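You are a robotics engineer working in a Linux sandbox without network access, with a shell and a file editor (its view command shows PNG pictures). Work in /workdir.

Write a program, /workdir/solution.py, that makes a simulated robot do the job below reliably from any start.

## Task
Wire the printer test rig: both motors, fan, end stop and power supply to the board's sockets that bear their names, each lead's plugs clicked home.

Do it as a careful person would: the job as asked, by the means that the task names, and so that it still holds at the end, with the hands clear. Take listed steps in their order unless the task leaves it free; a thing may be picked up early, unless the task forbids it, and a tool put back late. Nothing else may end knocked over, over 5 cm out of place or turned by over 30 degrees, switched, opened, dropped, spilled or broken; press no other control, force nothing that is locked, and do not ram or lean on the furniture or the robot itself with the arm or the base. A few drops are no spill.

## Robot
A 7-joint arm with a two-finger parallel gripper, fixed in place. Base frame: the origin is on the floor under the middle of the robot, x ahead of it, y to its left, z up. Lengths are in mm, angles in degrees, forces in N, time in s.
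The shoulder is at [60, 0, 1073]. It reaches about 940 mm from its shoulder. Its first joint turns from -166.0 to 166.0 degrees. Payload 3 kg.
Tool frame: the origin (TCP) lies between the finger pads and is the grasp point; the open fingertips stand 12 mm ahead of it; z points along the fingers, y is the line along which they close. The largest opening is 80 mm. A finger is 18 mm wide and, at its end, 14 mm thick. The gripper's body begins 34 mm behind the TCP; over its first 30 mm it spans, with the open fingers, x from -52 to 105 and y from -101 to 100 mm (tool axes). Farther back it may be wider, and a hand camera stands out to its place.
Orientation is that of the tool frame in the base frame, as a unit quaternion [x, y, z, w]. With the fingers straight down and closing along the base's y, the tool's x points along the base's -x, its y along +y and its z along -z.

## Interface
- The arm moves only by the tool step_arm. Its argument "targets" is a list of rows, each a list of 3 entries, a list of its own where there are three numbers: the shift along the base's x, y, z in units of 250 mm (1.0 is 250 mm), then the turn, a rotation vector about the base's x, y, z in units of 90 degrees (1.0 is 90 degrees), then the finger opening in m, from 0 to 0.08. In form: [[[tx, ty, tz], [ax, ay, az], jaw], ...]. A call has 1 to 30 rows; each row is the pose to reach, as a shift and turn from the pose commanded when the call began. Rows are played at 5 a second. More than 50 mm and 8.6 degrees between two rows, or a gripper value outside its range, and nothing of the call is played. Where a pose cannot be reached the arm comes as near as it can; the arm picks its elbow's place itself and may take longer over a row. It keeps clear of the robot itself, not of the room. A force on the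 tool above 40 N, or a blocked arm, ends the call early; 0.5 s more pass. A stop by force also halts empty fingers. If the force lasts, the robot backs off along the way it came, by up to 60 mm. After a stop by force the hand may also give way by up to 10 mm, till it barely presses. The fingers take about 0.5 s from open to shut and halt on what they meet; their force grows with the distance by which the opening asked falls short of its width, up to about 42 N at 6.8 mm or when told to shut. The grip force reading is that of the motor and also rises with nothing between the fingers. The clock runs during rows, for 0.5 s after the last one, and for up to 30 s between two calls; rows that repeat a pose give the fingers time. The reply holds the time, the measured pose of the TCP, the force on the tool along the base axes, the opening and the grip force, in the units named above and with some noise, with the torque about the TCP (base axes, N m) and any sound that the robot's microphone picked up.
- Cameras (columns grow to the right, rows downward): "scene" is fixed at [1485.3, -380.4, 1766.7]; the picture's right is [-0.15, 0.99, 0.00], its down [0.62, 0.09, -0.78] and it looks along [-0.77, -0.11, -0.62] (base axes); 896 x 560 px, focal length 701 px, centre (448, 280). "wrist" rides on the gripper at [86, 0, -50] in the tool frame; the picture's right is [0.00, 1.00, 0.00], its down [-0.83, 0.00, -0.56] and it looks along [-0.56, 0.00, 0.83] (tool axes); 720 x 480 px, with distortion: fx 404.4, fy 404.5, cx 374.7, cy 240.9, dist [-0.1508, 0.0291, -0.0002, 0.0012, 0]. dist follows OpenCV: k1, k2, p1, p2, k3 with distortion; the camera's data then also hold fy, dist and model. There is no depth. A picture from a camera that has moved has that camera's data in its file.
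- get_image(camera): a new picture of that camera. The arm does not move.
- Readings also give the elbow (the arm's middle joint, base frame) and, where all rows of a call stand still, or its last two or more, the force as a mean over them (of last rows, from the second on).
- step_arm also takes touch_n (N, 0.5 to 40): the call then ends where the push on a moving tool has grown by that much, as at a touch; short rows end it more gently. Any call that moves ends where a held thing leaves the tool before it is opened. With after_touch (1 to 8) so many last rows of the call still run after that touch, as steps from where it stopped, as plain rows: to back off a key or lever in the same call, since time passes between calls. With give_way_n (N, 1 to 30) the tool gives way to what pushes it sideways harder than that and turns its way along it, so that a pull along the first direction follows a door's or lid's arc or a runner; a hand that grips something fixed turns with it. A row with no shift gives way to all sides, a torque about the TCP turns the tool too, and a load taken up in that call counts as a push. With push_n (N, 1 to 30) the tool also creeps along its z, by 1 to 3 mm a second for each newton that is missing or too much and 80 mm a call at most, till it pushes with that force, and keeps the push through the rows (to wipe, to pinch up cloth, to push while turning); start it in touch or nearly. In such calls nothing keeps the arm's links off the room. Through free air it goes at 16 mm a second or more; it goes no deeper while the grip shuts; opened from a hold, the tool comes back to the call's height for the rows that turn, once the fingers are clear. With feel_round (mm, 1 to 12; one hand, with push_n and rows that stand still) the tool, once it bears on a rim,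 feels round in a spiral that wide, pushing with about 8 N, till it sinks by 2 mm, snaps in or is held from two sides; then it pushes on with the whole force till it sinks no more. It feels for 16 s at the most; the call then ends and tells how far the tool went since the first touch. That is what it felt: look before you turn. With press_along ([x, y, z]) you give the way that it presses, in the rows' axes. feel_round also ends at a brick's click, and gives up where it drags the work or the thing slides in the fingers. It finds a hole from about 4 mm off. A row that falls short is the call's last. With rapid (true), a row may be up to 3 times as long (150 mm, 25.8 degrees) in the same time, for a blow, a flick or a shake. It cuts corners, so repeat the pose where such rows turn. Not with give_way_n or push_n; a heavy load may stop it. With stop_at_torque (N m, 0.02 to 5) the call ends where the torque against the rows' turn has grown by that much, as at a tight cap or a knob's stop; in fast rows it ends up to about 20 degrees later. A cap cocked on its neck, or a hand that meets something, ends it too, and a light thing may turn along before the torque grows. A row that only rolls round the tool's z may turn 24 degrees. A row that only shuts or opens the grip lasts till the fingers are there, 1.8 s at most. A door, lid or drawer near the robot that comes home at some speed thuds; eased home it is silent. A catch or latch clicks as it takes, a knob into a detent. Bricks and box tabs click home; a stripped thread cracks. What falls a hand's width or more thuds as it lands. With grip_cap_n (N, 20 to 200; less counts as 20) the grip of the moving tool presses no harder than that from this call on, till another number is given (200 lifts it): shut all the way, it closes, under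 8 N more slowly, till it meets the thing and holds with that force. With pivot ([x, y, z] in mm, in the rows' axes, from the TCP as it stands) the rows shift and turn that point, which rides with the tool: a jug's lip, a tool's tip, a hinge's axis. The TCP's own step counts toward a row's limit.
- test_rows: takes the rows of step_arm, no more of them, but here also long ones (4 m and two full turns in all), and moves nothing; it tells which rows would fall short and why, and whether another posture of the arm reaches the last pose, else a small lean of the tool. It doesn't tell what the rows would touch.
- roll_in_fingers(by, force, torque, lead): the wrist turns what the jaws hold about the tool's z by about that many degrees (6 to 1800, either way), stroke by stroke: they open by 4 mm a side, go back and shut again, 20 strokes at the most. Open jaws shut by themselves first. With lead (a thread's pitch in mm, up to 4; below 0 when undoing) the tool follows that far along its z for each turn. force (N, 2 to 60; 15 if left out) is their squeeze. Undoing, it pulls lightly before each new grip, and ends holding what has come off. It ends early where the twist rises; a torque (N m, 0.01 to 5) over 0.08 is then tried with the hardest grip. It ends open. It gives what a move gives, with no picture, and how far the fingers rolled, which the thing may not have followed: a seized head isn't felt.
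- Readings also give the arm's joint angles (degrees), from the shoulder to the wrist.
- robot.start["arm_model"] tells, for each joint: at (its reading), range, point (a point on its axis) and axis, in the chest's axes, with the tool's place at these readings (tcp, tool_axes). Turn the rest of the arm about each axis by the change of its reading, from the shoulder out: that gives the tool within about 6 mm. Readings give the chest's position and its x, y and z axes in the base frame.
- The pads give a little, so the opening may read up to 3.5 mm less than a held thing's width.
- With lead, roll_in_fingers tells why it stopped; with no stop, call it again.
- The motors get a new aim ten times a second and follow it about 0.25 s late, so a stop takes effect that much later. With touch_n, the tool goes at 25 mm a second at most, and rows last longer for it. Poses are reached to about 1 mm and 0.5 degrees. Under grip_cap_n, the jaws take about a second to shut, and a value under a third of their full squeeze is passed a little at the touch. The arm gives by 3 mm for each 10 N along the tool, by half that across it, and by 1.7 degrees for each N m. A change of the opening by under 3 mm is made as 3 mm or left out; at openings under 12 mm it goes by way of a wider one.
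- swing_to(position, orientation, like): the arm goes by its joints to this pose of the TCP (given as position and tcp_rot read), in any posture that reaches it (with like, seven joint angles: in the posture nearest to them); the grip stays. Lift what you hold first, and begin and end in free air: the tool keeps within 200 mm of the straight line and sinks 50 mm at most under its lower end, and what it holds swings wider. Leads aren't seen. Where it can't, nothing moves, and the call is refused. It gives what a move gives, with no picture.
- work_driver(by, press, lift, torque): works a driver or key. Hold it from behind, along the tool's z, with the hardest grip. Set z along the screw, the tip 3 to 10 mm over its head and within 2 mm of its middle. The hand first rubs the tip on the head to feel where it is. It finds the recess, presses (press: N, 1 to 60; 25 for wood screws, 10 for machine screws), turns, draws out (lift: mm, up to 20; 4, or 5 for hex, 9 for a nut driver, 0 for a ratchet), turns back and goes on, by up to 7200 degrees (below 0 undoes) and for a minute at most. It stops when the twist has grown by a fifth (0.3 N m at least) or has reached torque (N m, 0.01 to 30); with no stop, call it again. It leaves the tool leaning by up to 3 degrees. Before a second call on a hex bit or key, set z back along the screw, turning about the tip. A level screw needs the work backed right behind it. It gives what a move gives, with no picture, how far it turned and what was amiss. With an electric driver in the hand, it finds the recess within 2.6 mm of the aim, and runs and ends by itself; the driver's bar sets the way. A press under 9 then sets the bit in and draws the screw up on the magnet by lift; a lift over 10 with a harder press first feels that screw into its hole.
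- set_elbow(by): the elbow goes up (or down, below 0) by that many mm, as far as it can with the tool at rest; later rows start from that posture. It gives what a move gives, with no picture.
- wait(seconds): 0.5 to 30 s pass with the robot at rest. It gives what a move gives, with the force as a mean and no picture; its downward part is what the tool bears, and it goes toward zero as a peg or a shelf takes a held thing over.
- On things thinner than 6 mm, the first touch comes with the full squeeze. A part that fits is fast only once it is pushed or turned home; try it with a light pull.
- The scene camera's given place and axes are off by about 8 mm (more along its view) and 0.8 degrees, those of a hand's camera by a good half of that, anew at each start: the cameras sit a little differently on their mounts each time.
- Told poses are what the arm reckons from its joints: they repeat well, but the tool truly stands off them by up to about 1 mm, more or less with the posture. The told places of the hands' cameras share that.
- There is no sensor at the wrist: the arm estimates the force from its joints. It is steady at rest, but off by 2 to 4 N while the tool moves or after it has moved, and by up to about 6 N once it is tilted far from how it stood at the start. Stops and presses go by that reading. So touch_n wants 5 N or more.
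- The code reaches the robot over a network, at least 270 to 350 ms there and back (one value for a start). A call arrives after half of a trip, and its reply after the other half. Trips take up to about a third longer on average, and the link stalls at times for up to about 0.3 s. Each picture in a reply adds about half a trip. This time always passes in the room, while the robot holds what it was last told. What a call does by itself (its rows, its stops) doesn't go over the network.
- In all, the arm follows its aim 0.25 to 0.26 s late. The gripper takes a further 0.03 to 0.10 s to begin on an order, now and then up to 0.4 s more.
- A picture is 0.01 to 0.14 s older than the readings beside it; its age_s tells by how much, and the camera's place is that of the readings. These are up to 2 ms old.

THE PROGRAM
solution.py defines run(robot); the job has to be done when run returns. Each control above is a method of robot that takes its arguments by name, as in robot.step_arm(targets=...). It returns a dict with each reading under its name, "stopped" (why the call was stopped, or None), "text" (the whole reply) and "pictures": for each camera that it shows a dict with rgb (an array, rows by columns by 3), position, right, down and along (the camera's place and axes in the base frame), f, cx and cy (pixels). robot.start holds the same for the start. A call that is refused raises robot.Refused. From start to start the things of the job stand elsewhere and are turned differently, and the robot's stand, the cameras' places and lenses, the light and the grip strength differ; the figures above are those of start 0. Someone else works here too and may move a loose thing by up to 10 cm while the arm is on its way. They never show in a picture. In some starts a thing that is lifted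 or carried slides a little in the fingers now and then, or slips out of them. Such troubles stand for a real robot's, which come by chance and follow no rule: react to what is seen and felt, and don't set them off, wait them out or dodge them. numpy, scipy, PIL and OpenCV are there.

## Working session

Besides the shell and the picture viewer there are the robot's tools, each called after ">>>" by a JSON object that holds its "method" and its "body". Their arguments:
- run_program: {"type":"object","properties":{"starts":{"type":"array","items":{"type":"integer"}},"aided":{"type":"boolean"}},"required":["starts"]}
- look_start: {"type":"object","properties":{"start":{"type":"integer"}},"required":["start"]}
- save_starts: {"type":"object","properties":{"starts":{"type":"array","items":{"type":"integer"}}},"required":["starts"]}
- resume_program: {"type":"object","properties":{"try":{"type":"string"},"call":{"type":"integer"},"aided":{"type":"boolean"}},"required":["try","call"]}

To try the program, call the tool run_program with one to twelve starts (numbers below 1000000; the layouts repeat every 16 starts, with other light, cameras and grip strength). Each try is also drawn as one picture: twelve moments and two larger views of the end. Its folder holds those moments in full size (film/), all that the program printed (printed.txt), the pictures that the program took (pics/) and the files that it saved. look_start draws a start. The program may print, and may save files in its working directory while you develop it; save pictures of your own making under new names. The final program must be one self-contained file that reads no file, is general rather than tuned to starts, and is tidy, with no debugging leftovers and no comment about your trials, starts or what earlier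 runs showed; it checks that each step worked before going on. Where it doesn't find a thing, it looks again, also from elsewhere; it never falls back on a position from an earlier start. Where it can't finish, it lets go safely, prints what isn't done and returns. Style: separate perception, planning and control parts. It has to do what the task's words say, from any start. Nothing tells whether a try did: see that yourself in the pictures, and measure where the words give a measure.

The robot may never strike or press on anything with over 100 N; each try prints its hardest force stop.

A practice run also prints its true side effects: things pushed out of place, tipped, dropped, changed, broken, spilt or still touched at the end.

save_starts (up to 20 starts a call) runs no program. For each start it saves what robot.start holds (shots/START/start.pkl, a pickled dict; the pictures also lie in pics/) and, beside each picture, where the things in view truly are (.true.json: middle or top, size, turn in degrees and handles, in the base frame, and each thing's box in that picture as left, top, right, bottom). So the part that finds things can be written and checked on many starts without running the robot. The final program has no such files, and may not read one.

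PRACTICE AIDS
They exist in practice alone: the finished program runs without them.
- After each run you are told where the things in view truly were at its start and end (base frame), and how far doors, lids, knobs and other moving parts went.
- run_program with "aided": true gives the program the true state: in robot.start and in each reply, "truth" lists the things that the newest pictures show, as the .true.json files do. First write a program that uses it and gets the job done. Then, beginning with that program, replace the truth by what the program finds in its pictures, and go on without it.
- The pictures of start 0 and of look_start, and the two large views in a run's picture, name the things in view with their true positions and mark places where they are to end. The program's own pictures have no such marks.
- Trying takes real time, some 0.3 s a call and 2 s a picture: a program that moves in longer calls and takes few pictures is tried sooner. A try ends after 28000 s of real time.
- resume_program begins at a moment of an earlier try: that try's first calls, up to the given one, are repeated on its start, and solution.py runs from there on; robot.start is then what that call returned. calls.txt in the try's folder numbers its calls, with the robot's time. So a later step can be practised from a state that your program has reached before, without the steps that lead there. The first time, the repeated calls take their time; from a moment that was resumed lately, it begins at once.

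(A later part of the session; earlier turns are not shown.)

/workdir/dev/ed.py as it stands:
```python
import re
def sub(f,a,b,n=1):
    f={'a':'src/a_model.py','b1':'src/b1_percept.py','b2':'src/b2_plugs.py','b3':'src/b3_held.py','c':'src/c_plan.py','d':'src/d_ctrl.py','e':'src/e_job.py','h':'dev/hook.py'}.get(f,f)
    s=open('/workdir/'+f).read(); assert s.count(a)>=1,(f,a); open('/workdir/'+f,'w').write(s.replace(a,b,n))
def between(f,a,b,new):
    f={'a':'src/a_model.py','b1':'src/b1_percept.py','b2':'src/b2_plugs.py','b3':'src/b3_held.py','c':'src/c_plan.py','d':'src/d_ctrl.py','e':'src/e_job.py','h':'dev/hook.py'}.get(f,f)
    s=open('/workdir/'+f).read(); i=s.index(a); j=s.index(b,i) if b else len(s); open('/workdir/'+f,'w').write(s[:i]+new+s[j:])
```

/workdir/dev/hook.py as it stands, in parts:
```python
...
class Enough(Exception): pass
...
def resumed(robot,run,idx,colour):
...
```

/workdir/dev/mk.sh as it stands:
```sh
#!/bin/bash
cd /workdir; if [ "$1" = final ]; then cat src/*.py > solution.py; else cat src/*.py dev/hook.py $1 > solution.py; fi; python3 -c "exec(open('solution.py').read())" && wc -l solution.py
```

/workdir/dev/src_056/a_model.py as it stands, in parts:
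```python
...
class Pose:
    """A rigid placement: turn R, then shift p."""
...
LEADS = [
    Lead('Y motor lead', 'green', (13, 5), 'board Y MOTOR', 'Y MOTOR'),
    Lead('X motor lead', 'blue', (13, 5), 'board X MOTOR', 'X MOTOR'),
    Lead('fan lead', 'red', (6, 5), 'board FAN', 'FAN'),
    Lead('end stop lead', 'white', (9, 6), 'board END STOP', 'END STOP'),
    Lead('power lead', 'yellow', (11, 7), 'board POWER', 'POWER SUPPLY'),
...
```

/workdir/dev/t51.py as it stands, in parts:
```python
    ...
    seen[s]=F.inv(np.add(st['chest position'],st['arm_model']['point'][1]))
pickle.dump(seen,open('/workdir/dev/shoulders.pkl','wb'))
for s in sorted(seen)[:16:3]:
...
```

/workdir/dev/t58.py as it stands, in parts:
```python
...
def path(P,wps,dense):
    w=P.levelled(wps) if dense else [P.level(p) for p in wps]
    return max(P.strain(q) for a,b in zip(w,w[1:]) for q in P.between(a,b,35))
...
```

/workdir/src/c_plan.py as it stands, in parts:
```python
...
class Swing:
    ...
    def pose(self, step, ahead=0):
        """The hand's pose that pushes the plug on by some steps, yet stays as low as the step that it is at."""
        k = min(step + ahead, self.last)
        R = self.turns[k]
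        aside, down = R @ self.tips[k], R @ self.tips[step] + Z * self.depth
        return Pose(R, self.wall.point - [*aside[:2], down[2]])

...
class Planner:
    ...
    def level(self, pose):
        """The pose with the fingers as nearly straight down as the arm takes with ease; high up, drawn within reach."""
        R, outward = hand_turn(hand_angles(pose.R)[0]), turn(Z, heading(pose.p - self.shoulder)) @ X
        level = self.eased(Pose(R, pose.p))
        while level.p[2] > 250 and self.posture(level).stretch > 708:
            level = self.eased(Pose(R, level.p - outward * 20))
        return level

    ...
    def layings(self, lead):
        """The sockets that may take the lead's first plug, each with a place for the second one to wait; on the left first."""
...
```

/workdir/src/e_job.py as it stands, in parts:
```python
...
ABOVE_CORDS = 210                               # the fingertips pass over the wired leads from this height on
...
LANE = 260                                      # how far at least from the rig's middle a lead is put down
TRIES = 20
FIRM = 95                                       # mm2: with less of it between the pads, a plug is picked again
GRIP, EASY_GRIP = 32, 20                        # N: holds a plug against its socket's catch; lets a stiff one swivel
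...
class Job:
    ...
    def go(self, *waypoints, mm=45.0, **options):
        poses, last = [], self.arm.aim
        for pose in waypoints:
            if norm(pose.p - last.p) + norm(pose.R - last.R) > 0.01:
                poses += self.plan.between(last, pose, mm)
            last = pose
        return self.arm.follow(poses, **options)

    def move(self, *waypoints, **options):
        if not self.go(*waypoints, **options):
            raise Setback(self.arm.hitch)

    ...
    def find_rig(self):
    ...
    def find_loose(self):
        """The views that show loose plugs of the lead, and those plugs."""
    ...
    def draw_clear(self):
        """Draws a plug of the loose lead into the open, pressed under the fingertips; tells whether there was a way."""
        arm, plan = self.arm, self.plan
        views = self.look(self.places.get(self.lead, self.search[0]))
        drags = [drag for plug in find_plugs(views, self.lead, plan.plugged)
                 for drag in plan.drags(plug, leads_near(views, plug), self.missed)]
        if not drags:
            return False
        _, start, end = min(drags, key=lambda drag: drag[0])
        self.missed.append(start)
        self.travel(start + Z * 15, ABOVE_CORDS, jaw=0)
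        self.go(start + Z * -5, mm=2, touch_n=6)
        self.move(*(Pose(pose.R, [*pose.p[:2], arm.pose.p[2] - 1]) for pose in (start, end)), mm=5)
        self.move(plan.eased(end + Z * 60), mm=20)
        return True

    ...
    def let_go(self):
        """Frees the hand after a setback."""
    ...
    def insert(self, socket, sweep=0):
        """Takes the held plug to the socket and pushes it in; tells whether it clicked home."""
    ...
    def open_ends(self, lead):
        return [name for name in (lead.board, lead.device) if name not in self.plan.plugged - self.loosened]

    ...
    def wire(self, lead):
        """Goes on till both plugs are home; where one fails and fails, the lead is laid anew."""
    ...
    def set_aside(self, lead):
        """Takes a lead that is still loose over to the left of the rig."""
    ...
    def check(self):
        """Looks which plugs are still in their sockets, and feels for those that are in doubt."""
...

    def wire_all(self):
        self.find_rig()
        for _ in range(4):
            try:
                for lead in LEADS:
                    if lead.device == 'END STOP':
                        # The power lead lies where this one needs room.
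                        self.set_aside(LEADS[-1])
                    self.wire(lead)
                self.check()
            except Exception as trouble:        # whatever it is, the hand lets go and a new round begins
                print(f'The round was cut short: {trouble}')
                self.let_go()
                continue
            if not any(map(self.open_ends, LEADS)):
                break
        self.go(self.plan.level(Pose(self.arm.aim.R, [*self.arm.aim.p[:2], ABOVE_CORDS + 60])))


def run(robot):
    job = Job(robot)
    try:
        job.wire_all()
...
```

```bash
cd /workdir; cat > /tmp/e2.py <<'E'
import sys; sys.path.insert(0,'/workdir/dev')
from ed import *
between('e','''    def wire_all(self):''','''        self.go(self.plan.level(Pose(self.arm.aim.R, [*self.arm.aim.p[:2], ABOVE_CORDS + 60])))''','''    def wire_all(self):
        """Wires the first lead that is not in, again and again, till a check of the whole rig finds nothing amiss."""
        self.find_rig()
        turns, checked = Counter(), False
        while turns[None] < 2 * TURNS:
            lead = next((lead for lead in LEADS if self.open_ends(lead) and turns[lead] < TURNS), None)
            if checked and not lead:
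                break
            turns[lead] += 1
            try:
                if lead and lead.device == 'END STOP':
                    # The power lead lies where this one needs room.
                    self.set_aside(LEADS[-1])
                if lead:
                    self.wire(lead)
                else:
                    self.check()
                checked = not lead
            except Exception as trouble:        # whatever it is, the hand lets go and the next turn begins
                print(f'A turn was cut short: {trouble}')
                self.let_go()
''')
sub('e',"TRIES = 20\n","TURNS, TRIES = 4, 20                            # how often a lead is taken on, and how many tries it has each time\n")
E
python3 /tmp/e2.py
cat > dev/x16.py <<'E'
def _run(robot):
    job=resumed(robot,'056_start144',53,'red'); job.places[job.lead]=np.array([0,230,0.]); job.lanes[job.lead]=230
    global TRIES
    ins=job.stand_up
    def stop(*a): raise Enough()
    job.stand_up=stop
    job.wire(job.lead)
E
dev/mk.sh dev/x16.py; awk 'length>128' src/*.py
```

```text
2165 solution.py
```

>>> {"method": "resume_program", "body": {"try": "056_start144", "call": 263, "aided": true}}

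```text
start 144: the program ran to its end; ended at 504 s after 15 calls; force stops 0; side effects: rig red lead a is still touched; picture: runs/061_start144/film.png
truly, at the start (base frame, mm): green motor lead middle [735.0, -179.0, 884.0]; green plug middle [744.0, -102.0, 885.0], turned -169.0 degrees; green plug middle [697.0, -113.0, 885.0], turned -169.0 degrees; red fan lead middle [728.0, -249.0, 883.0]; red plug middle [679.0, -190.0, 886.0], turned -121.0 degrees; red plug middle [655.0, -231.0, 885.0], turned -124.0 degrees; yellow power lead middle [422.0, -678.0, 883.0]; yellow plug middle [401.0, -604.0, 885.0], turned -146.0 degrees; yellow plug middle [361.0, -631.0, 885.0], turned -146.0 degrees; white switch lead middle [317.0, -638.0, 883.0]; white plug middle [259.0, -582.0, 885.0], turned -106.0 degrees; white plug middle [246.0, -628.0, 885.0], turned -106.0 degrees; blue motor lead middle [208.0, -751.0, 883.0]; blue plug middle [192.0, -676.0, 885.0], turned -150.0 degrees; blue plug middle [151.0, -700.0, 885.0], turned -150.0 degrees
truly, at the end (base frame, mm): green motor lead middle [547.0, -415.0, 946.0]; green plug middle [532.0, -451.0, 950.0], turned -135.0 degrees; red fan lead middle [710.0, -202.0, 912.0]; red plug middle [638.0, -216.0, 920.0], turned -30.0 degrees; red plug middle [648.0, -232.0, 888.0], turned -93.0 degrees; yellow power lead middle [422.0, -678.0, 883.0]; yellow plug middle [401.0, -604.0, 885.0], turned -146.0 degrees; yellow plug middle [361.0, -631.0, 885.0], turned -146.0 degrees; white switch lead middle [317.0, -638.0, 883.0]; white plug middle [259.0, -582.0, 885.0], turned -106.0 degrees; white plug middle [246.0, -628.0, 885.0], turned -106.0 degrees; blue motor lead middle [518.0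, -414.0, 970.0]; blue plug middle [588.0, -395.0, 950.0], turned -135.0 degrees; blue plug middle [453.0, -414.0, 915.0], turned 45.0 degrees; wire brush middle [834.0, -353.0, 900.0], turned -132.0 degrees; glass wash jar middle [679.0, -509.0, 925.0], turned -135.0 degrees
truly, parts that move: frame corner screw turns from 0 (shut) to 1440 (open) degrees: 0 at the start, 0 to 0 on the way, 0 at the end
                                                                                                                                                                                                                                                                                                                                                                                                                                                                                                                                                                                                                                                                                                                                                                                                                                                                                                                                                                                                                                                                                                                                                                                                                                                                                                                                                                                                                                                                                                                                                                                                                                                                                                                                                                                                                                                                                                                                                                                                                                                                    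                                                                                                                                                                                                                                                                                                                                                                                                                                                                                                                              .
```

```bash
cd /workdir; head -c 2500 runs/061_start144/printed.txt; cut -c1-170 runs/061_start144/calls.log; ls runs | tail -6
```

```text
[0|469] pick red board FAN
   #2 plug [ -9.  200.5  10.2] dir -110 dip 13 roll 85 sc 0.94 err [ 0.5  0.4 -0.2] 89
   #2 plug [ 11.2 202.9   8.2] dir -89 dip -1 roll 79 sc 0.75 err [-1.9  0.4  0. ] 27
   grasp [ 49.6  16.  -16. ] [-12.9 202.9  22.7] open 34 w 11.0 cost 25.5 others 1181
   grasp [90.8  8.  24. ] [ 18.5 203.7  24.5] open 27 w 11.0 cost 42.0 others 1091
   took w 10.0 f 30.1 off [0.3 0.5 1.1]
   #4 held [ 0.7 12. ] 87 sc 0.42 w 10 exp [ 3.7 13.1] 90 true [-0.6 12.8] [59, 119]
Traceback (most recent call last):
  File "solution.py", line 1916, in connect
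    self.stand_up(socket, margin)
    ~~~~~~~~~~~~~^^^^^^^^^^^^^^^^
  File "solution.py", line 2163, in stop
    def stop(*a): raise Enough()
                  ^^^^^^^^^^^^^^
<run_path>.Enough
cpu 15 
                                                                                                                                                                                                                                                                                                                                                                                                                                                                                                                                                                                                                                                                                                                                                                                                                                                                                                                                                                                                                                                                                                                                                                                                                                                                                                                                                                                                                                                                                                                                                                                                                                                                                                                                                                                              1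 pick red board FAN 474.1 18  [-60.3 156.  166.5] [-0.1  0.3 -0. ] F [ 1.6 -0.2 -0.1] 80.0 0.0 [-33.   2.  11. 120.  -0.  58.  23.] | 
3 pick red board FAN 475.8 2  [-59.2 230.3 166.7] [-0.1  0.2 -0.2] F [ 0.8 -0.7 -0.5] 80.0 0.1 [-29.   8.  14. 113.  -2.  60.  31.] | 
5 pick red board FAN 477.4 2  [-59.6 305.5 166.9] [-0.1  0.2 -0.2] F [-0.1  0.1  0.1] 80.0 0.1 [-28.  15.  20. 104.  -6.  62.  39.] | 
7 pick red board FAN 495.3 14  [-31.9 200.1  64.4] [ 49.7  16.4 -16. ] F [-0.3 -0.6  0.5] 49.9 0.1 [-30.  12.   9. 131. -30.  18.   4.] | 
9 pick red board FAN 497.1 2  [-21.8 201.8  41.2] [ 49.7  16.3 -15.9] F [0.6 1.1 1.2] 34.0 0.2 [-28.  16.   7. 128. -33.  16.   6.] | 
10 pick red board FAN 499.3 7 8 [-12.8 203.2  23. ] [ 49.7  16.3 -15.8] F [0.1 0.4 2.2] 34.0 0.1 [-30.  20.   8. 126. -37.  16.   8.] | 
11 pick red board FAN 500.7 2  [-12.4 203.4  23.8] [ 49.7  16.3 -15.9] F [-0.2  0.7  3.2] 10.0 30.1 [-30.  20.   8. 126. -36.  16.   8.] | 
12 pick red board FAN 502.1 3  [-12.8 203.2  53. ] [ 49.7  16.3 -15.8] F [-0.7 -0.1 -1. ] 10.0 29.7 [-32.  16.  10. 127. -32.  19.   4.] | 
056_start143
056_start144
056_start145
056_start147
056_start151
061_start144
```

```bash
cd /workdir; cat > dev/x16.py <<'E'
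def _run(robot):
    job=resumed(robot,'056_start144',53,'red'); job.places[job.lead]=np.array([0,230,0.]); job.lanes[job.lead]=230
    for _ in range(3):
        print(job.draw_clear())
    job.find_loose()
E
dev/mk.sh dev/x16.py
```

```text
2163 solution.py
```

>>> {"method": "resume_program", "body": {"try": "056_start144", "call": 263, "aided": true}}

```text
start 144: the program ran to its end; ended at 531 s after 38 calls; force stops 0; side effects: none; picture: runs/062_start144/film.png
truly, at the start (base frame, mm): green motor lead middle [735.0, -179.0, 884.0]; green plug middle [744.0, -102.0, 885.0], turned -169.0 degrees; green plug middle [697.0, -113.0, 885.0], turned -169.0 degrees; red fan lead middle [728.0, -249.0, 883.0]; red plug middle [679.0, -190.0, 886.0], turned -121.0 degrees; red plug middle [655.0, -231.0, 885.0], turned -124.0 degrees; yellow power lead middle [422.0, -678.0, 883.0]; yellow plug middle [401.0, -604.0, 885.0], turned -146.0 degrees; yellow plug middle [361.0, -631.0, 885.0], turned -146.0 degrees; white switch lead middle [317.0, -638.0, 883.0]; white plug middle [259.0, -582.0, 885.0], turned -106.0 degrees; white plug middle [246.0, -628.0, 885.0], turned -106.0 degrees; blue motor lead middle [208.0, -751.0, 883.0]; blue plug middle [192.0, -676.0, 885.0], turned -150.0 degrees; blue plug middle [151.0, -700.0, 885.0], turned -150.0 degrees
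truly, at the end (base frame, mm): green motor lead middle [547.0, -415.0, 946.0]; green plug middle [532.0, -451.0, 950.0], turned -135.0 degrees; green plug middle [524.0, -343.0, 915.0], turned -136.0 degrees; red fan lead middle [687.0, -166.0, 883.0]; red plug middle [624.0, -209.0, 885.0], turned -39.0 degrees; red plug middle [651.0, -230.0, 885.0], turned -49.0 degrees; yellow power lead middle [422.0, -678.0, 883.0]; yellow plug middle [401.0, -604.0, 885.0], turned -146.0 degrees; yellow plug middle [361.0, -631.0, 885.0], turned -146.0 degrees; white switch lead middle [317.0, -638.0, 883.0]; white plug middle [259.0, -582.0, 885.0], turned -106.0 degrees; white plug middle [246.0, -628.0, 885.0], turned -106.0 degrees; blue motor lead middle [518.0, -414.0, 970.0]; blue plug middle [588.0, -395.0, 950.0], turned -135.0 degrees; blue plug middle [453.0, -414.0, 915.0], turned 45.0 degrees; wire brush middle [834.0, -353.0, 900.0], turned -132.0 degrees
truly, parts that move: frame corner screw turns from 0 (shut) to 1440 (open) degrees: 0 at the start, 0 to 0 on the way, 0 at the end
                                                                                                                                                                                                                                                                                                                                                                                                                                                                                                                                                                                                                                                                                                                                                                                                                                                                                                                                                                                                                                                                                                                                                                                                                                                                                                                                      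                                                                                                                                                                                                                                                                                                                                                                                                                                                                                                                                                                                                                                                                                                                                                                                                                                                                                                                                                                                                                                                                                                                                                                                                                                                            .
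```

```bash
cd /workdir; d=$(ls -dt runs/* | head -1); echo $d; head -c 2500 $d/printed.txt | sed 's/  */ /g'; cut -c1-150 $d/calls.log | grep -v " 2  \["
```

```text
runs/062_start144
[0|469] draw_clear red 
 #2 plug [ -9.2 200.6 10.4] dir -110 dip 13 roll 85 sc 0.91 err [0.4 0.5 0.1] 89
 #2 plug [ 11. 203. 8.2] dir -90 dip -1 roll 78 sc 0.74 err [-2.1 0.5 0. ] 26
True
[10|490] draw_clear red 
 #5 plug [-24.4 199.2 6.2] dir -85 dip -4 roll 1 sc 0.93 err [-1.1 0.2 1. ] 4
 #5 plug [ 2.1 202.8 5.9] dir -99 dip -6 roll 1 sc 0.92 err [-1.6 -0.5 0.7] 7
 [18] [-26.8 198.2 33.4] F [ 0.7 -0.7 -0.5] w 0.0 23.2 stopped in row 5: the force on the tool changed by as much as was aske 
True
[20|506] draw_clear red 
 #8 plug [ 2.3 202.8 5.6] dir -99 dip -5 roll 1 sc 0.93 err [-1.4 -0.5 0.4] 6
 #8 plug [-24.3 199.2 6.1] dir -85 dip -4 roll 2 sc 0.92 err [-1. 0.1 0.9] 4
 [28] [ 4.6 203.8 23.1] F [-0.1 -0.4 2.6] w 0.0 22.8 stopped in row 11: the force on the tool changed by as much as was ask 
True
 #11 plug [-24.2 199.3 5.8] dir -85 dip -4 roll 0 sc 0.94 err [-0.9 0.2 0.6] 4
 #11 plug [ 9.2 203.4 5.6] dir -97 dip -6 roll 6 sc 0.93 err [-1.6 0.1 0.4] 7
cpu 7 
 1 draw_clear red  473.6 18  [-60.  155.6 167.1] [-0.1  0.3 -0.1] F [-1.5  0.8  0.8] 80.0 0.0 [-33.   2.  11. 120.  -1.  58.  23.] | 
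7 draw_clear red  482.8 8  [-11.3 202.3  49. ] [-20.    0.4   0.1] F [-1.5 -2.3  0.3] 0.0 23.9 [-33.  21.  13. 113.  -7.  46.  49.] | 
8 draw_clear red  485.6 10 6 [-11.8 202.3  28.4] [-20.    0.4   0.1] F [ 0.7  0.7 -0.5] 0.0 23.5 [-33.  23.  13. 113.  -8.  44.  50.] | 
9 draw_clear red  488.4 10  [-54.8 218.1  28.3] [-20.    0.4   0.1] F [ 0.6 -0.1 -1.9] 0.0 23.5 [-31.  19.  14. 120.  -7.  41.  53.] | 
10 draw_clear red  490.0 4  [-54.7 217.8  93.3] [-20.    0.4   0.1] F [-1.   0.1 -1.6] 0.0 23.7 [-31.  12.  14. 118.  -4.  50.  51.] | 
11 draw_clear red  492.1 7  [-59.8 155.1 167.2] [-0.1  0.3  0.1] F [-0.9  0.6  0.6] 80.0 0.1 [-34.   2.  11. 120.  -0.  58.  23.] | 
17 draw_clear red  499.6 8  [-27.4 198.7  40.7] [20.1  0.4 -0. ] F [ 0.2  2.2 -0.9] 0.0 23.0 [-34.  20.  14. 116.  -7.  44.   9.] | 
18 draw_clear red  501.5 10 6 [-26.8 198.2  33.4] [20.1  0.4  0.1] F [ 0.7 -0.7 -0.5] 0.0 23.2 [-33.  20.  14. 117.  -7.  43.  10.] | stopped in row 5
19 draw_clear red  504.3 10  [-69.2 183.4  32.1] [20.1 -0.2 -0.2] F [-0.1  0.7 -0.4] 0.0 23.2 [-34.  14.  14. 126.  -5.  40.   9.] | 
20 draw_clear red  505.7 3  [-70.  183.2  84.9] [20.  -0.2 -0. ] F [ 1.   0.7 -2.7] 0.0 23.9 [-34.   9.  14. 124.  -3.  47.   8.] | 
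21 draw_clear red  508.0 7  [-60.4 155.2 165.9] [-0.1 -0.3  0. ] F [0.8 1.2 0. ] 80.0 0.1 [-34.   2.  12. 120.  -0.  58.  23.] | 
27 draw_clear red  515.5 8  [  4.9 204.1  39.3] [20.1 -0.2 -0.2] F [-1.2 -0.2 -0.3] 0.0 23.2 [-34.  25.  14. 109.  -8.  48.   9.] | 
28 draw_clear red  518.6 11 6 [  4.6 203.8  23.1] [20.1 -0.2 -0.2] F [-0.1 -0.4  2.6] 0.0 22.8 [-33.  26.  13. 109.  -8.  46.  10.] | stopped in row 1
29 draw_clear red  521.4 10  [ 47.2 219.5  22.4] [19.8 -0.   0.1] F [-1.3 -1.4 -2. ] 0.0 23.1 [-32.  33.  12.  98.  -9.  50.   9.] | 
30 draw_clear red  523.0 4  [ 47.6 219.4  83.5] [19.7 -0.   0.1] F [-1.9  2.3 -1.2] 0.0 23.7 [-32.  28.  13.  96.  -7.  57.   8.] | 
31 None 525.3 7  [-60.3 155.  165.7] [-0.3 -0.2  0.2] F [ 2.3  1.1 -0.4] 80.0 0.0 [-33.   2.  10. 120.  -0.  58.  23.] | 
```

```bash
cd /workdir; cat > /tmp/e3.py <<'E'
import sys; sys.path.insert(0,'/workdir/dev')
from ed import *
sub('e','''        self.go(start + Z * -5, mm=2, touch_n=6)
        self.move(*(Pose(pose.R, [*pose.p[:2], arm.pose.p[2] - 1]) for pose in (start, end)), mm=5)
''','''        self.go(start + Z * -7, mm=3, touch_n=8)
        self.move(*(Pose(pose.R, [*pose.p[:2], arm.pose.p[2] - 2.5]) for pose in (start, end)), mm=4)
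''')
E
python3 /tmp/e3.py; dev/mk.sh dev/x16.py
```

```text
2163 solution.py
```

>>> {"method": "resume_program", "body": {"try": "056_start144", "call": 263, "aided": true}}

```text
start 144: the program ran to its end; ended at 533 s after 38 calls; force stops 0; side effects: none; picture: runs/063_start144/film.png
truly, at the start (base frame, mm): green motor lead middle [735.0, -179.0, 884.0]; green plug middle [744.0, -102.0, 885.0], turned -169.0 degrees; green plug middle [697.0, -113.0, 885.0], turned -169.0 degrees; red fan lead middle [728.0, -249.0, 883.0]; red plug middle [679.0, -190.0, 886.0], turned -121.0 degrees; red plug middle [655.0, -231.0, 885.0], turned -124.0 degrees; yellow power lead middle [422.0, -678.0, 883.0]; yellow plug middle [401.0, -604.0, 885.0], turned -146.0 degrees; yellow plug middle [361.0, -631.0, 885.0], turned -146.0 degrees; white switch lead middle [317.0, -638.0, 883.0]; white plug middle [259.0, -582.0, 885.0], turned -106.0 degrees; white plug middle [246.0, -628.0, 885.0], turned -106.0 degrees; blue motor lead middle [208.0, -751.0, 883.0]; blue plug middle [192.0, -676.0, 885.0], turned -150.0 degrees; blue plug middle [151.0, -700.0, 885.0], turned -150.0 degrees
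truly, at the end (base frame, mm): green motor lead middle [547.0, -415.0, 946.0]; green plug middle [532.0, -451.0, 950.0], turned -135.0 degrees; green plug middle [524.0, -343.0, 915.0], turned -136.0 degrees; red fan lead middle [679.0, -161.0, 883.0]; red plug middle [615.0, -206.0, 885.0], turned -36.0 degrees; red plug middle [664.0, -238.0, 885.0], turned -30.0 degrees; yellow power lead middle [422.0, -678.0, 883.0]; yellow plug middle [401.0, -604.0, 885.0], turned -146.0 degrees; yellow plug middle [361.0, -631.0, 885.0], turned -146.0 degrees; white switch lead middle [317.0, -638.0, 883.0]; white plug middle [259.0, -582.0, 885.0], turned -106.0 degrees; white plug middle [246.0, -628.0, 885.0], turned -106.0 degrees; blue motor lead middle [518.0, -414.0, 970.0]; blue plug middle [588.0, -395.0, 950.0], turned -135.0 degrees; blue plug middle [453.0, -414.0, 915.0], turned 45.0 degrees; wire brush middle [834.0, -353.0, 900.0], turned -132.0 degrees
truly, parts that move: frame corner screw turns from 0 (shut) to 1440 (open) degrees: 0 at the start, 0 to 0 on the way, 0 at the end
                                                                                                                                                                                                                                                                                                                                                                                                                                                                                                                                                                                                                                                                                                                                                                                                                                                                                                                                                                                                                                                                                                                                                                                                                                                                                                                                      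                                                                                                                                                                                                                                                                                                                                                                                                                                                                                                                                                                                                                                                                                                                                                                                                                                                                                                                                                                                                                                                                                                                                                                                                                                                            .
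```

```bash
cd /workdir; d=$(ls -dt runs/* | head -1); echo $d; head -c 2500 $d/printed.txt | sed 's/  */ /g'; cut -c1-150 $d/calls.log | grep -v " 2  \[" | grep " 0.0 2"
```

```text
runs/063_start144
[0|469] draw_clear red 
 #2 plug [ -9.1 200.5 10.2] dir -110 dip 13 roll 85 sc 0.94 err [ 0.4 0.4 -0.2] 89
 #2 plug [ 11. 203. 8.3] dir -90 dip -1 roll 77 sc 0.75 err [-2. 0.5 0.1] 26
True
[10|490] draw_clear red 
 #5 plug [-23.9 197.5 6.4] dir -85 dip -4 roll 1 sc 0.93 err [-1.4 0.6 1.2] 4
 #5 plug [ 1.8 202.6 6.1] dir -99 dip -5 roll 2 sc 0.92 err [-1.2 0.1 0.9] 6
 [18] [-27.2 197. 23. ] F [-0.1 0.8 1.2] w 0.0 21.2 stopped in row 8: the force on the tool changed by as much as was aske 
True
[20|508] draw_clear red 
 #8 plug [-33.3 194.7 6. ] dir -82 dip -4 roll 0 sc 0.94 err [-1.5 -0.1 0.8] 4
 #8 plug [ 1.9 201.9 5.7] dir -96 dip -7 roll 2 sc 0.93 err [-1.8 0.1 0.5] 8
 [28] [ 4.8 202.9 22.9] F [-1.5 2.2 1. ] w 0.0 23.3 stopped in row 8: the force on the tool changed by as much as was aske 
True
 #11 plug [-32.9 194.6 5.5] dir -82 dip -4 roll 0 sc 0.94 err [-1.1 -0.1 0.3] 5
 #11 plug [ 24.5 206.7 5.1] dir -78 dip -5 roll 1 sc 0.93 err [-0.9 -0.1 -0.1] 6
cpu 8 
 7 draw_clear red  482.9 8  [-12.2 202.4  48.1] [-19.8   0.2  -0.1] F [-1.5 -1.8  0.4] 0.0 23.9 [-33.  21.  13. 112.  -7.  47.  49.] | 
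8 draw_clear red  485.3 8 8 [-11.9 201.5  28.1] [-19.8   0.3  -0.2] F [-0.3  0.8  5.1] 0.0 23.5 [-33.  23.  13. 113.  -8.  44.  50.] | 
9 draw_clear red  488.7 13  [-54.4 217.4  26.2] [-19.8   0.3  -0.2] F [-1.   0.8  0.9] 0.0 23.5 [-31.  19.  14. 120.  -7.  42.  52.] | 
10 draw_clear red  490.3 4  [-54.6 217.8  93.3] [-19.8   0.2  -0.1] F [-2.6 -0.6 -2.8] 0.0 23.7 [-31.  12.  14. 118.  -4.  50.  51.] | 
17 draw_clear red  500.1 8  [-27.2 196.6  40.4] [20.   0.2  0. ] F [-0.3  0.6  1.3] 0.0 20.5 [-34.  20.  15. 117.  -7.  44.   9.] | 
18 draw_clear red  502.8 8 8 [-27.2 197.   23. ] [20.   0.2  0. ] F [-0.1  0.8  1.2] 0.0 21.2 [-34.  22.  14. 117.  -8.  42.  10.] | stopped in row 8:
19 draw_clear red  506.1 13  [-68.5 180.9  20.1] [20.   0.3  0.1] F [ 1.5  1.8 -2.5] 0.0 20.7 [-34.  16.  14. 127.  -6.  38.   9.] | 
20 draw_clear red  507.7 4  [-68.5 181.4  84.2] [19.9  0.3  0.1] F [ 0.5  0.1 -2.8] 0.0 20.7 [-35.   9.  15. 125.  -3.  46.   7.] | 
27 draw_clear red  517.5 8  [  5.3 203.4  39.6] [20.1 -0.2  0.2] F [ 1.   0.4 -1.3] 0.0 23.5 [-34.  25.  14. 109.  -8.  48.   9.] | 
28 draw_clear red  520.0 8 8 [  4.8 202.9  22.9] [20.1 -0.2  0.2] F [-1.5  2.2  1. ] 0.0 23.3 [-34.  26.  14. 109.  -8.  46.   9.] | stopped in row 8:
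29 draw_clear red  523.4 13  [ 46.7 218.5  19.4] [20.1  0.2 -0.1] F [-1.6 -1.1 -0.3] 0.0 23.7 [-32.  33.  13.  98.  -9.  49.   9.] | 
30 draw_clear red  525.0 4  [ 47.1 218.2  84.1] [20.1  0.2 -0.1] F [ 1.5  0.2 -0.4] 0.0 23.6 [-33.  28.  13.  96.  -8.  56.   8.] | 
```

```bash
cd /workdir; cat > dev/x17.py <<'E'
def _run(robot):
    job=resumed(robot,'056_start141',60,'red'); job.arm.sounds['pop']=1; job.places[job.lead]=np.array([98,146,41.]); job.layings[job.lead]=1; job.layings[LEADS[1]]=1
    job.check(); print(job.loosened)
    job.wire(job.lead)
    job.find_rig=lambda: None
    job.wire_all(); print([job.open_ends(l) for l in LEADS])
E
dev/mk.sh dev/x17.py
```

```text
2164 solution.py
```

>>> {"method": "resume_program", "body": {"try": "056_start141", "call": 281, "aided": true}}

```text
start 141: the program ran to its end; ended at 1386 s after 437 calls; force stops 0; side effects: none; picture: runs/064_start141/film.png
truly, at the start (base frame, mm): green motor lead middle [748.0, 412.0, 883.0]; green plug middle [671.0, 410.0, 885.0], turned -70.0 degrees; green plug middle [687.0, 365.0, 885.0], turned -70.0 degrees; red fan lead middle [776.0, 268.0, 883.0]; red plug middle [703.0, 293.0, 885.0], turned -91.0 degrees; red plug middle [703.0, 245.0, 885.0], turned -91.0 degrees; yellow power lead middle [635.0, -220.0, 883.0]; yellow plug middle [564.0, -192.0, 885.0], turned -94.0 degrees; yellow plug middle [561.0, -240.0, 885.0], turned -94.0 degrees; white switch lead middle [658.0, -323.0, 883.0]; white plug middle [604.0, -308.0, 885.0], turned -118.0 degrees; white plug middle [582.0, -351.0, 885.0], turned -118.0 degrees; blue motor lead middle [717.0, -401.0, 883.0]; blue plug middle [665.0, -345.0, 886.0], turned -119.0 degrees; blue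 plug middle [642.0, -387.0, 885.0], turned -119.0 degrees
truly, at the end (base frame, mm): green motor lead middle [682.0, 42.0, 943.0]; green plug middle [696.0, 7.0, 950.0], turned -90.0 degrees; green plug middle [613.0, 77.0, 915.0], turned -91.0 degrees; red fan lead middle [668.0, 7.0, 943.0]; red plug middle [677.0, -59.0, 914.0], turned -89.0 degrees; red plug middle [613.0, 45.0, 915.0], turned -91.0 degrees; yellow power lead middle [607.0, 145.0, 976.0]; yellow plug middle [612.0, 111.0, 915.0], turned -90.0 degrees; yellow plug middle [634.0, 178.0, 940.0], turned 90.0 degrees; white switch lead middle [652.0, -20.0, 954.0]; white plug middle [614.0, 12.0, 915.0], turned -90.0 degrees; white plug middle [613.0, -83.0, 914.0], turned -90.0 degrees; blue motor lead middle [677.0, 31.0, 952.0]; blue plug middle [696.0, 87.0, 950.0], turned 90.0 degrees; blue plug middle [613.0, -21.0, 915.0], turned -90.0 degrees; frame corner screw middle [820.0, -78.0, 902.0], turned to 0.0 degrees (shut 0.0, open 1440.0)
truly, parts that move: frame corner screw turns from 0 (shut) to 1440 (open) degrees: 0 at the start, 0 to 0 on the way, 0 at the end
                                                                                                                                                                                                                                                                                                                                                                                                                                                                                                                                                                                                                                                                                                                                                                                                                                                                                                                                                                                                                                                                                                                                                                                                                                                                             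                                                                                                                                                                                                                                                                                                                                                                                                                                                                                                                                                                                                                                                                                                                                                                                                                                                                                                                                                                                                                                                                                                                                                                                                                                                                                                                     .
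```

```bash
cd /workdir; d=$(ls -dt runs/* | head -1); echo $d; cat $d/printed.txt | sed 's/  */ /g' | grep -vE "^ (swing|took|mouth|#[0-9]+ hanging|wall)" | cut -c1-150 | head -90
```

```text
runs/064_start141
[0|524] check red 
[0|524] shed red 
 state board X MOTOR empty
X motor lead: it has come out of board X MOTOR
{'X MOTOR'}
[17|561] pick red FAN
 #5 plug [ 82.4 140. 48.1] dir 112 dip 9 roll 20 sc 0.91 err [ 0.8 -1.5 -0.6] 6
 grasp [-67.7 -0. 0. ] [ 83.5 137.3 54.9] open 35 w 16.0 cost 4.3 others 89
 #7 held [4.2 7.1] 80 sc 0.80 w 15 exp [2.6 7. ] 76 true [4.3 7.8] [80, 100]
[30|584] stand_up red FAN
 #8 held [-3. 10.] 29 sc 0.76@29 0.76@29 w 15 exp [-1.1 8.8] 19 true [-3.2 10.4] [26, 24]
[43|608] insert red FAN
 #9 held [-0.9 8.8] 29 sc 0.69 w 15 exp [-3. 10.] 29 true [-3.6 10.3] [32, 26]
 probes [6.6, 6.8, 5.9] -> [-2. 0.] hand [-0.1 29.4 0.2]
 push 5.6/7 5.0/11 4.0/12 3.6/13 2.9/15 0.7/9 0.7/9 True grip 31.1
[60|645] unplug blue X MOTOR
 [65] [ 79.3 41.7 102.2] F [ 1.7 -1.3 0.9] w 15.5 31.2 pop
 #10 held [0.3 4.8] 16 sc 0.52 w 16 exp [-0.5 8.3] 21 true [-0.1 5.3] [26, 16]
[66|657] insert blue X MOTOR
 #11 held [0.4 4.5] 17 sc 0.40@17 0.42@18 0.42@29 0.30@90 w 15 exp [0.3 4.8] 16 true [-0.1 5.7] [17, 15]
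 probes [7.2, 7.5, 6.7] -> [-2. 0.] hand [-0.3 17.4 -0.1]
 push 6.4/7 5.9/10 4.5/11 4.1/12 0.6/9 0.6/11 True grip 31.4
[81|687] pick blue board X MOTOR
 #14 none; truth [array([255.7, 132.1, 8.6]), array([82.3, 42.9, 70.1])]
 #17 none; truth [array([255.7, 132.1, 8.6]), array([82.3, 42.9, 70.1])]
 #20 none; truth [array([255.7, 132.1, 8.6]), array([82.3, 42.9, 70.1])]
X motor lead: no loose plug was found
[103|715] unplug blue X MOTOR
 [108] [ 80.2 41.1 102.5] F [ 2.4 -1.2 0.4] w 15.3 31.2 pop
 #21 held [-1. 7.7] 12 sc 0.45@12 0.46@12 0.42@24 0.30@90 w 15 exp [-1. 8.] 13 true [-0.2 8.3] [16, 10]
[112|744] insert blue board X MOTOR
 #23 held [-0.5 7.4] 12 sc 0.52 w 15 exp [-1. 7.7] 12 true [-1.2 8.5] [14, 10]
 probes [5.8, 7.2, 5.8] -> [-1. 0.] hand [-0.3 12.2 0. ]
 push 5.7/8 5.4/13 5.4/14 4.1/12 2.1/11 0.2/8 0.2/10 True grip 30.7
[128|771] pick blue X MOTOR
 posture [-67. -18. 56. 108. 15. 82. -14.] -> [ -3. -9. 0. 108. 0. 80. -2.]
 #26 plug [ 75.3 -236.3 4.5] dir -94 dip 0 roll 8 sc 0.93 err [ 0.5 0.3 -1.1] 178
 grasp [76.4 -0. 0. ] [ 75.4 -233.3 13. ] open 32 w 16.0 cost 2.7 others 127
 #28 held [3. 8.1] 89 sc 0.30 w 17 exp [3. 8.1] 89 true [2. 3.1] [71, 108]
[143|794] stand_up blue X MOTOR
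 #29 held [-3.2 9.7] 19 sc 0.30@19 0.30@89 0.30@10 0.35@47 0.30@90 w 17 exp [-3.2 9.7] 19 true [1.7 3.3] [123, 107]
[153|812] insert blue X MOTOR
 #30 held [-3.2 9.7] 19 sc 0.30@19 0.30@10 0.30@50 0.30@90 w 17 exp [-3.2 9.7] 19 true [2.3 3.1] [111, 107]
 probes [3.3] -> None hand [ 0.1 19. 0. ]
 #31 held [-3.2 9.7] 19 sc 0.30@19 0.30@10 0.30@50 0.30@90 w 17 exp [-3.2 9.7] 19 true [1.9 3.5] [111, 107]
[159|832] insert blue X MOTOR
 #32 held [-3.2 9.7] 19 sc 0.30@19 0.30@10 0.30@50 0.30@90 w 17 exp [-3.2 9.7] 19 true [2.5 3.7] [111, 107]
 probes [3.2] -> None hand [ 0.1 19. 0. ]
 #33 held [-3.2 9.7] 19 sc 0.30@19 0.38@-10 0.30@50 0.30@90 w 17 exp [-3.2 9.7] 19 true [2.7 3.4] [111, 107]
[165|848] insert blue X MOTOR
 #34 held [-3.2 9.7] 19 sc 0.30@19 0.30@10 0.30@50 0.30@90 w 17 exp [-3.2 9.7] 19 true [2.6 3.1] [111, 107]
 probes [3.8, 3.6] -> None hand [ 0.1 19. 0. ]
 #35 held [-3.2 9.7] 19 sc 0.30@19 0.30@10 0.36@58 0.30@90 w 17 exp [-3.2 9.7] 19 true [2.6 2.8] [111, 107]
X motor lead: the plug did not click home
[173|871] put_down blue 
[181|888] pick blue X MOTOR
 #38 plug [ 67.4 -192.5 9.2] dir -83 dip 26 roll 17 sc 0.92 err [-0.5 -0. 0.4] 128
 grasp [107.5 -0. 8. ] [ 67.9 -189.5 17.1] open 31 w 16.0 cost 2.7 others 7
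 #40 held [2.6 8.9] 62 sc 0.57 w 16 exp [2.8 8.6] 62 true [3.7 9.1] [115, 64]
[194|911] stand_up blue X MOTOR
 #41 held [-1.4 12.8] 17 sc 0.76@17 0.75@17 w 15 exp [-1.7 10. ] 19 true [-2.7 13. ] [18, 32]
[204|929] insert blue X MOTOR
 #42 held [-1.6 13. ] 18 sc 0.73 w 15 exp [-1.4 12.8] 17 true [-1.6 12.8] [14, 18]
 probes [6.1, 5.8, 6.7] -> [ 1. -0.] hand [-0.2 18.4 0.1]
 push 5.8/5 5.3/9 5.0/11 3.7/12 3.3/12 2.0/10 -0.6/11 -0.6/11 True grip 31.0
[222|968] pick yellow board POWER
 #45 none; truth [array([ -48.7, -235.9, 4.6]), array([ -51.8, -283.9, 4.6])]
 #48 plug [ -51.7 -285.3 4.7] dir 177 dip -2 roll 4 sc 0.85 err [ 0.1 -1.4 0.1] 2
 #48 plug [ -48.6 -237.3 4.5] dir 177 dip -2 roll 3 sc 0.82 err [ 0.1 -1.5 -0.1] 3
 grasp [-3.2 -0. 0. ] [ -48.7 -285.5 13. ] open 29 w 16.0 cost 2.0 others 29
 grasp [-2.6 -0. 0. ] [ -45.6 -237.5 13. ] open 29 w 16.0 cost 2.1 others 50
 #50 held [5.3 9. ] 102 sc 0.62 w 15 exp [2.3 9.8] 90 true [ 2.9 10.4] [101, 79]
[241|999] put_down yellow 
[252|1029] pick white board END STOP
 #54 plug [ -9.9 -353.7 6.5] dir 152 dip 1 roll 4 sc 0.92 err [-0.9 -1.5 1.9] 1
 #54 plug [ -32.5 -396. 7.5] dir 154 dip 0 roll 15 sc 0.89 err [-1.4 -0.9 2.9] 1
 grasp [-27.7 -0. 0. ] [ -7.2 -355.1 13.3] open 29 w 16.0 cost 1.6 others 631
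 grasp [-26.5 -0. 0. ] [ -29.8 -397.3 13.8] open 33 w 16.0 cost 3.1 others 276
 #56 held [3.8 6.7] 93 sc 0.56 w 15 exp [2.1 7.4] 89 true [2.9 7.6] [92, 88]
[265|1052] stand_up white board END STOP
 #58 held [-4. 8.7] 21 sc 0.61@21 0.30@93 w 15 exp [-2.8 8.5] 11 true [-6.2 10. ] [20, 14]
[284|1101] insert white board END STOP
 #60 held [-4.7 9.4] 24 sc 0.55 w 15 exp [-4. 8.7] 21 true [-5.5 10.8] [24, 16]
 probes [6.0, 6.9, 6.6] -> [0. 0.] hand [-0.1 23.5 0. ]
 push 6.0/6 5.6/11 5.1/13 3.8/10 3.0/13 0.4/10 0.4/12 True grip 31.5
[300|1129] pick white END STOP
 #63 plug [ 54.7 -183.1 10. ] dir -119 dip 12 roll 20 sc 0.93 err [-1.3 -1.5 1.3] 3
 grasp [60.9 8. 8. ] [ 56.6 -182.2 18.9] open 32 w 16.0 cost 3.5 others 28
 #65 held [3.6 9.1] 87 sc 0.30 w 17 exp [3.6 9.1] 87 true [2.5 8.4] [92, 104]
[313|1154] stand_up white END STOP
```

```bash
cd /workdir/dev; python3 sh.py 064.141 3 0.7 27 28 29 64 65 66; cat ../src/b3_held.py; cat ../runs/064_start141/printed.txt | sed 's/  */ /g' | grep -vE "^ (took|mouth|#[0-9]+ hanging|wall)" | cut -c1-150 | sed -n '96,130p'
```

```text
# ---- a plug between the pads

def slipped(held, x, y, z, degrees):
    """A held plug after a shift and a turn about its middle."""
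    R = turn(Y, degrees)
    middle = held(PLUG_MIDDLE)
    return Pose(R, middle + [x, y, z] - R @ middle) @ held


def can_be_held(held):
    return pad_patch(held)[1] > 3 and -130 < stand_angle(held) < 130


Outline = namedtuple('Outline', 'points normals radii worth any_colour')


class HeldPlug:
    """Fits a plug's outline to the edges in a view of the hand; a state is a slip from the expected pose."""

    def __init__(self, view, lead, expected, width, doubt):
        self.view, self.model, self.expected, self.width = view, PlugModel(lead), expected, width
        self.doubt = np.array([doubt[0], 2, doubt[0], doubt[1]])
        self.slopes = {}
        for sigma in (1.6, 0.8):
            soft = cv2.GaussianBlur(np.sqrt(view.rgb + 8), (0, 0), sigma)
            self.slopes[sigma] = [cv2.Sobel(soft, cv2.CV_32F, *order) * sigma / 8 for order in ((1, 0), (0, 1))]
        hue = cv2.GaussianBlur(view.rgb + 6, (0, 0), 0.8)
        hue /= hue.sum(2, keepdims=True)
        own = np.median(view.sample(hue, view.tool(expected(skin(box(-4, 4, -1, 1, -14, -6), 2)))), 0)
        self.alike = np.float32(ramp(norm(hue - own, axis=2), 0.04 + 0.5 * norm(own - 1 / 3), 0.015 + 0.2 * norm(own - 1 / 3)))

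    def edge_strength(self, sigma, pixels, outline):
        """How clearly the plug ends at those pixels; the last but one axis runs along the outline."""
        right, down = (self.view.read(slope, pixels) for slope in self.slopes[sigma])
        inside = np.maximum(self.view.read(self.alike, pixels - 2.5 * sigma * outline.normals), outline.any_colour)
        return norm(right * outline.normals[:, :1] + down * outline.normals[:, 1:], axis=-1) * (0.25 + 0.75 * inside)

    def outline(self, held):
        """The edges of the silhouette and of the body's nearest face: tool-frame points, outward in the picture."""
        view = self.view
        pieces = list(held(self.model.cores[:3]))
        towards = held.R[:, :2].T @ (CAMERA_AT - held.p) * abs(held.R[1, 1::-1])
        side = np.argmax(abs(towards))
        pieces.append(pieces[0][self.model.cores[0][:, side] * towards[side] > 0])
        radii = self.model.radii[[0, 1, 2, 0]]
        shapes, scale = [view.project(view.tool(piece)) for piece in pieces], view.scale(view.tool(held.p))
        rows = []
        for k, (piece, shape) in enumerate(zip(pieces, shapes)):
            order = cv2.convexHull(np.float32(shape), returnPoints=False)[:, 0]
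            for i, j in zip(order, np.roll(order, -1)):
                edge = shape[j] - shape[i]
                if norm(edge) < 3 or (k == 3 and abs(edge[1]) > abs(edge[0])):
                    continue
                count = int(norm(edge) / 3) + 1
                along = (np.arange(count)[:, None] + 0.5) / count
                normal = edge[::-1] * [1, -1] / norm(edge)
                pixels = shape[i] + along * edge + normal * radii[k] * scale
                bare = pixels[:, 1] < view.size[1] - 6
                for m in {0, 1, 2} - {k} if k < 3 else ():
                    bare &= outline_distance(pixels, shapes[m]) > (radii[m] + 0.5) * scale
                rows += [(*point, *normal, radii[k], k) for point in (piece[i] + along * (piece[j] - piece[i]))[bare]]
        points, normals, radii, piece = np.split(np.array(rows), [3, 5, 6], axis=1)
        middle, half = held(PLUG_MIDDLE)[1], self.width / 2 - radii[:, 0]
        pinched = (piece[:, 0] == 0) & (abs(normals[:, 0]) > 0.7) & (abs(points[:, 0]) < 10) & (points[:, 2] < 12.5)
        points[pinched, 1] = np.clip(points[:, 1], middle - half, middle + half)[pinched]
        return Outline(points, normals, radii, np.where(pinched, 0.3, 1.0), (piece[:, 0] == 2) | (normals[:, 1] > 0.7))

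    def shown(self, points, outline):
        local = self.view.pose.inv(self.view.tool(points))
        return self.view.pixels_of(local) + outline.normals * outline.radii * self.view.focal[0] / local[..., 2:]

    def unlikeliness(self, states):
        return np.log1p(((states / self.doubt) ** 2).sum(-1))

    def search(self):
        """The best states on a coarse grid, one for each of three ranges of the angle."""
        view = self.view
        shifts = np.stack(np.meshgrid(np.arange(-8, 8.1, 1.0), (-1, 0, 1), np.arange(-8.25, 8.3, 0.75)), -1).reshape(-1, 1, 3)
        inside = np.concatenate([skin(box(-5, 5, -3, 3, -17, -3), 5), skin(box(-1, 1, -1, 1, 1, 5), 2)])
        best = []
        for degrees in np.arange(-35, 36, 5):
            held = slipped(self.expected, 0, 0, 0, degrees)
            outline = self.outline(held)
            strength = self.edge_strength(1.6, self.shown(outline.points + shifts, outline), outline)
            states = np.c_[shifts[:, 0], np.full(len(shifts), degrees)]
            score = np.average(strength / (strength + 0.35), 1, outline.worth) - 0.012 * self.unlikeliness(states)
            score += 0.25 * view.sample(self.alike, view.tool(held(inside) + shifts)).mean(1)
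            best.append((score.max(), *states[np.argmax(score)]))
        return [np.array(max(best[k:k + 5])[1:]) for k in (0, 5, 10)]

    def refine(self, state):
        """The state near that one whose outline lies on edges, and the share that does, less where its colour goes on."""
        for reach in (5, 4, 3, 2):
            steps = np.arange(-reach, reach + 0.01, 0.2)[:, None]
            held = slipped(self.expected, *state)
            outline = self.outline(held)
            pixels = self.shown(outline.points, outline)
            strength = self.edge_strength(0.8, pixels + steps[:, None] * outline.normals, outline)
            peak = np.argmax(strength * (1 - 0.25 * (steps / reach) ** 2), 0)
            height = strength[peak, np.arange(len(peak))]
            weight = outline.worth * (abs(steps[peak, 0]) < reach - 0.1) * height / (height + 0.3)
            edges, own = pixels + steps[peak] * outline.normals, held.inv(outline.points)

            def misses(s):
                off = ((self.shown(slipped(self.expected, *s)(own), outline) - edges) * outline.normals).sum(1)
                return np.r_[off * weight, s / self.doubt * 0.5]

            fit = least_squares(misses, state, loss='soft_l1', f_scale=0.3, xtol=1e-3)
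            state = fit.x
        share = np.average((abs(fit.fun[:-4]) < 0.7 * weight) & (height > 0.15), weights=outline.worth)
        beyond = self.view.read(self.alike, edges + 7 * outline.normals)
        return state, share - 0.25 * np.average(beyond, weights=1e-6 + (outline.worth > 0.5) * (outline.normals[:, 1] < 0.5))


def find_held(view, lead, expected, width, doubt):
    """The pose of the plug in the tool frame, which may be off the expected one by about doubt (mm, degrees)."""
    plug = HeldPlug(view, lead, expected, width, doubt)
    fits = [plug.refine(state) for state in [np.zeros(4)] + plug.search()]
    fits = [fit for fit in fits if can_be_held(slipped(expected, *fit[0]))] + [(np.zeros(4), 0.3)]
    state, score = max(fits, key=lambda fit: fit[1] - 0.04 * plug.unlikeliness(fit[0]))
    return Sighting(slipped(expected, *state), score)
 #66 held [-4.3 14. ] 17 sc 0.69@17 0.30@87 w 15 exp [-3.7 11.1] 15 true [-6.8 15. ] [23, 19]
[325|1177] insert white END STOP
 #67 held [-5.5 15. ] 22 sc 0.59 w 15 exp [-4.3 14. ] 17 true [-6.4 15.9] [21, 13]
 probes [6.0, 7.2, 6.0] -> [-1. -0.] hand [ 0.1 22.2 -0.1]
 push 6.3/5 5.0/8 4.5/10 0.5/9 0.5/9 True grip 31.2
[340|1209] pick yellow board POWER
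 #70 plug [-16.4 264.1 6.6] dir -133 dip 5 roll 7 sc 0.91 err [ 0.6 -0.4 -0.1] 3
 #70 plug [145.7 288.1 5.3] dir -50 dip -2 roll 10 sc 0.87 err [-0.7 -0. 0.8] 3
 grasp [47. -0. 0.] [-14.4 266.3 13.2] open 30 w 16.0 cost 1.8 others 124
 grasp [139.9 -0. 0. ] [143.8 290.4 13. ] open 33 w 16.0 cost 3.5 others 18
 #72 held [2.5 6.4] 82 sc 0.57 w 15 exp [2.3 7.1] 83 true [1.7 6.5] [82, 98]
[353|1231] stand_up yellow board POWER
 swing 2/5/6/31 1/8/13/30 2/12/19/32 10/5/5/18 13/4/4/17 16/3/5/17 17/4/5/18
 #73 held [-4.8 8.9] 29 sc 0.57@29 0.60@28 w 15 exp [-2.6 7.4] 15 true [-5.6 9.1] [24, 18]
[364|1249] stand_up yellow board POWER
 swing 1/5/8/31 4/5/9/31
 #74 held [-5.9 8.3] 13 sc 0.70@13 0.61@14 w 15 exp [-6.2 8.8] 15 true [-7. 8.4] [29, 13]
[373|1273] insert yellow board POWER
 #76 held [-6.7 9.4] 22 sc 0.59 w 15 exp [-5.9 8.3] 13 true [-6. 8.9] [17, 9]
 probes [5.1, 4.7, 5.4] -> [2. 0.] hand [-0.1 22.4 0.2]
 push 4.5/3 3.8/7 3.5/12 1.4/10 -1.2/8 -1.5/9 True grip 31.3
[388|1300] pick yellow POWER SUPPLY
 #79 plug [ 69.5 195.3 11.3] dir 119 dip 32 roll 1 sc 0.91 err [ 1.1 -2. -0.6] 112
 grasp [-61.2 -0. 0. ] [ 70.7 193.1 19.2] open 28 w 16.0 cost 1.5 others 0
 #81 held [4.2 7.2] 53 sc 0.70 w 15 exp [1.9 8.4] 57 true [4.5 8.2] [125, 55]
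[401|1320] stand_up yellow POWER SUPPLY
 swing 1/5/9/31 1/8/13/31 3/9/15/31 9/4/7/20
 #82 held [-0.4 11. ] 22 sc 0.78@22 0.78@22 w 15 exp [1.1 8. ] 19 true [-1.2 11. ] [20, 36]
[411|1341] insert yellow POWER SUPPLY
 #83 held [-0.8 11.5] 22 sc 0.61 w 15 exp [-0.4 11. ] 22 true [-0. 11.2] [21, 23]
 probes [5.6, 5.6, 6.5] -> [1. 0.] hand [ 0.2 21.6 0.2]
 push 5.9/4 5.5/10 5.5/12 3.3/12 3.1/11 -0.0/11 -0.0/11 True grip 31.1
[428|1378] check yellow 
[[], [], [], [], []]
cpu 91 
```

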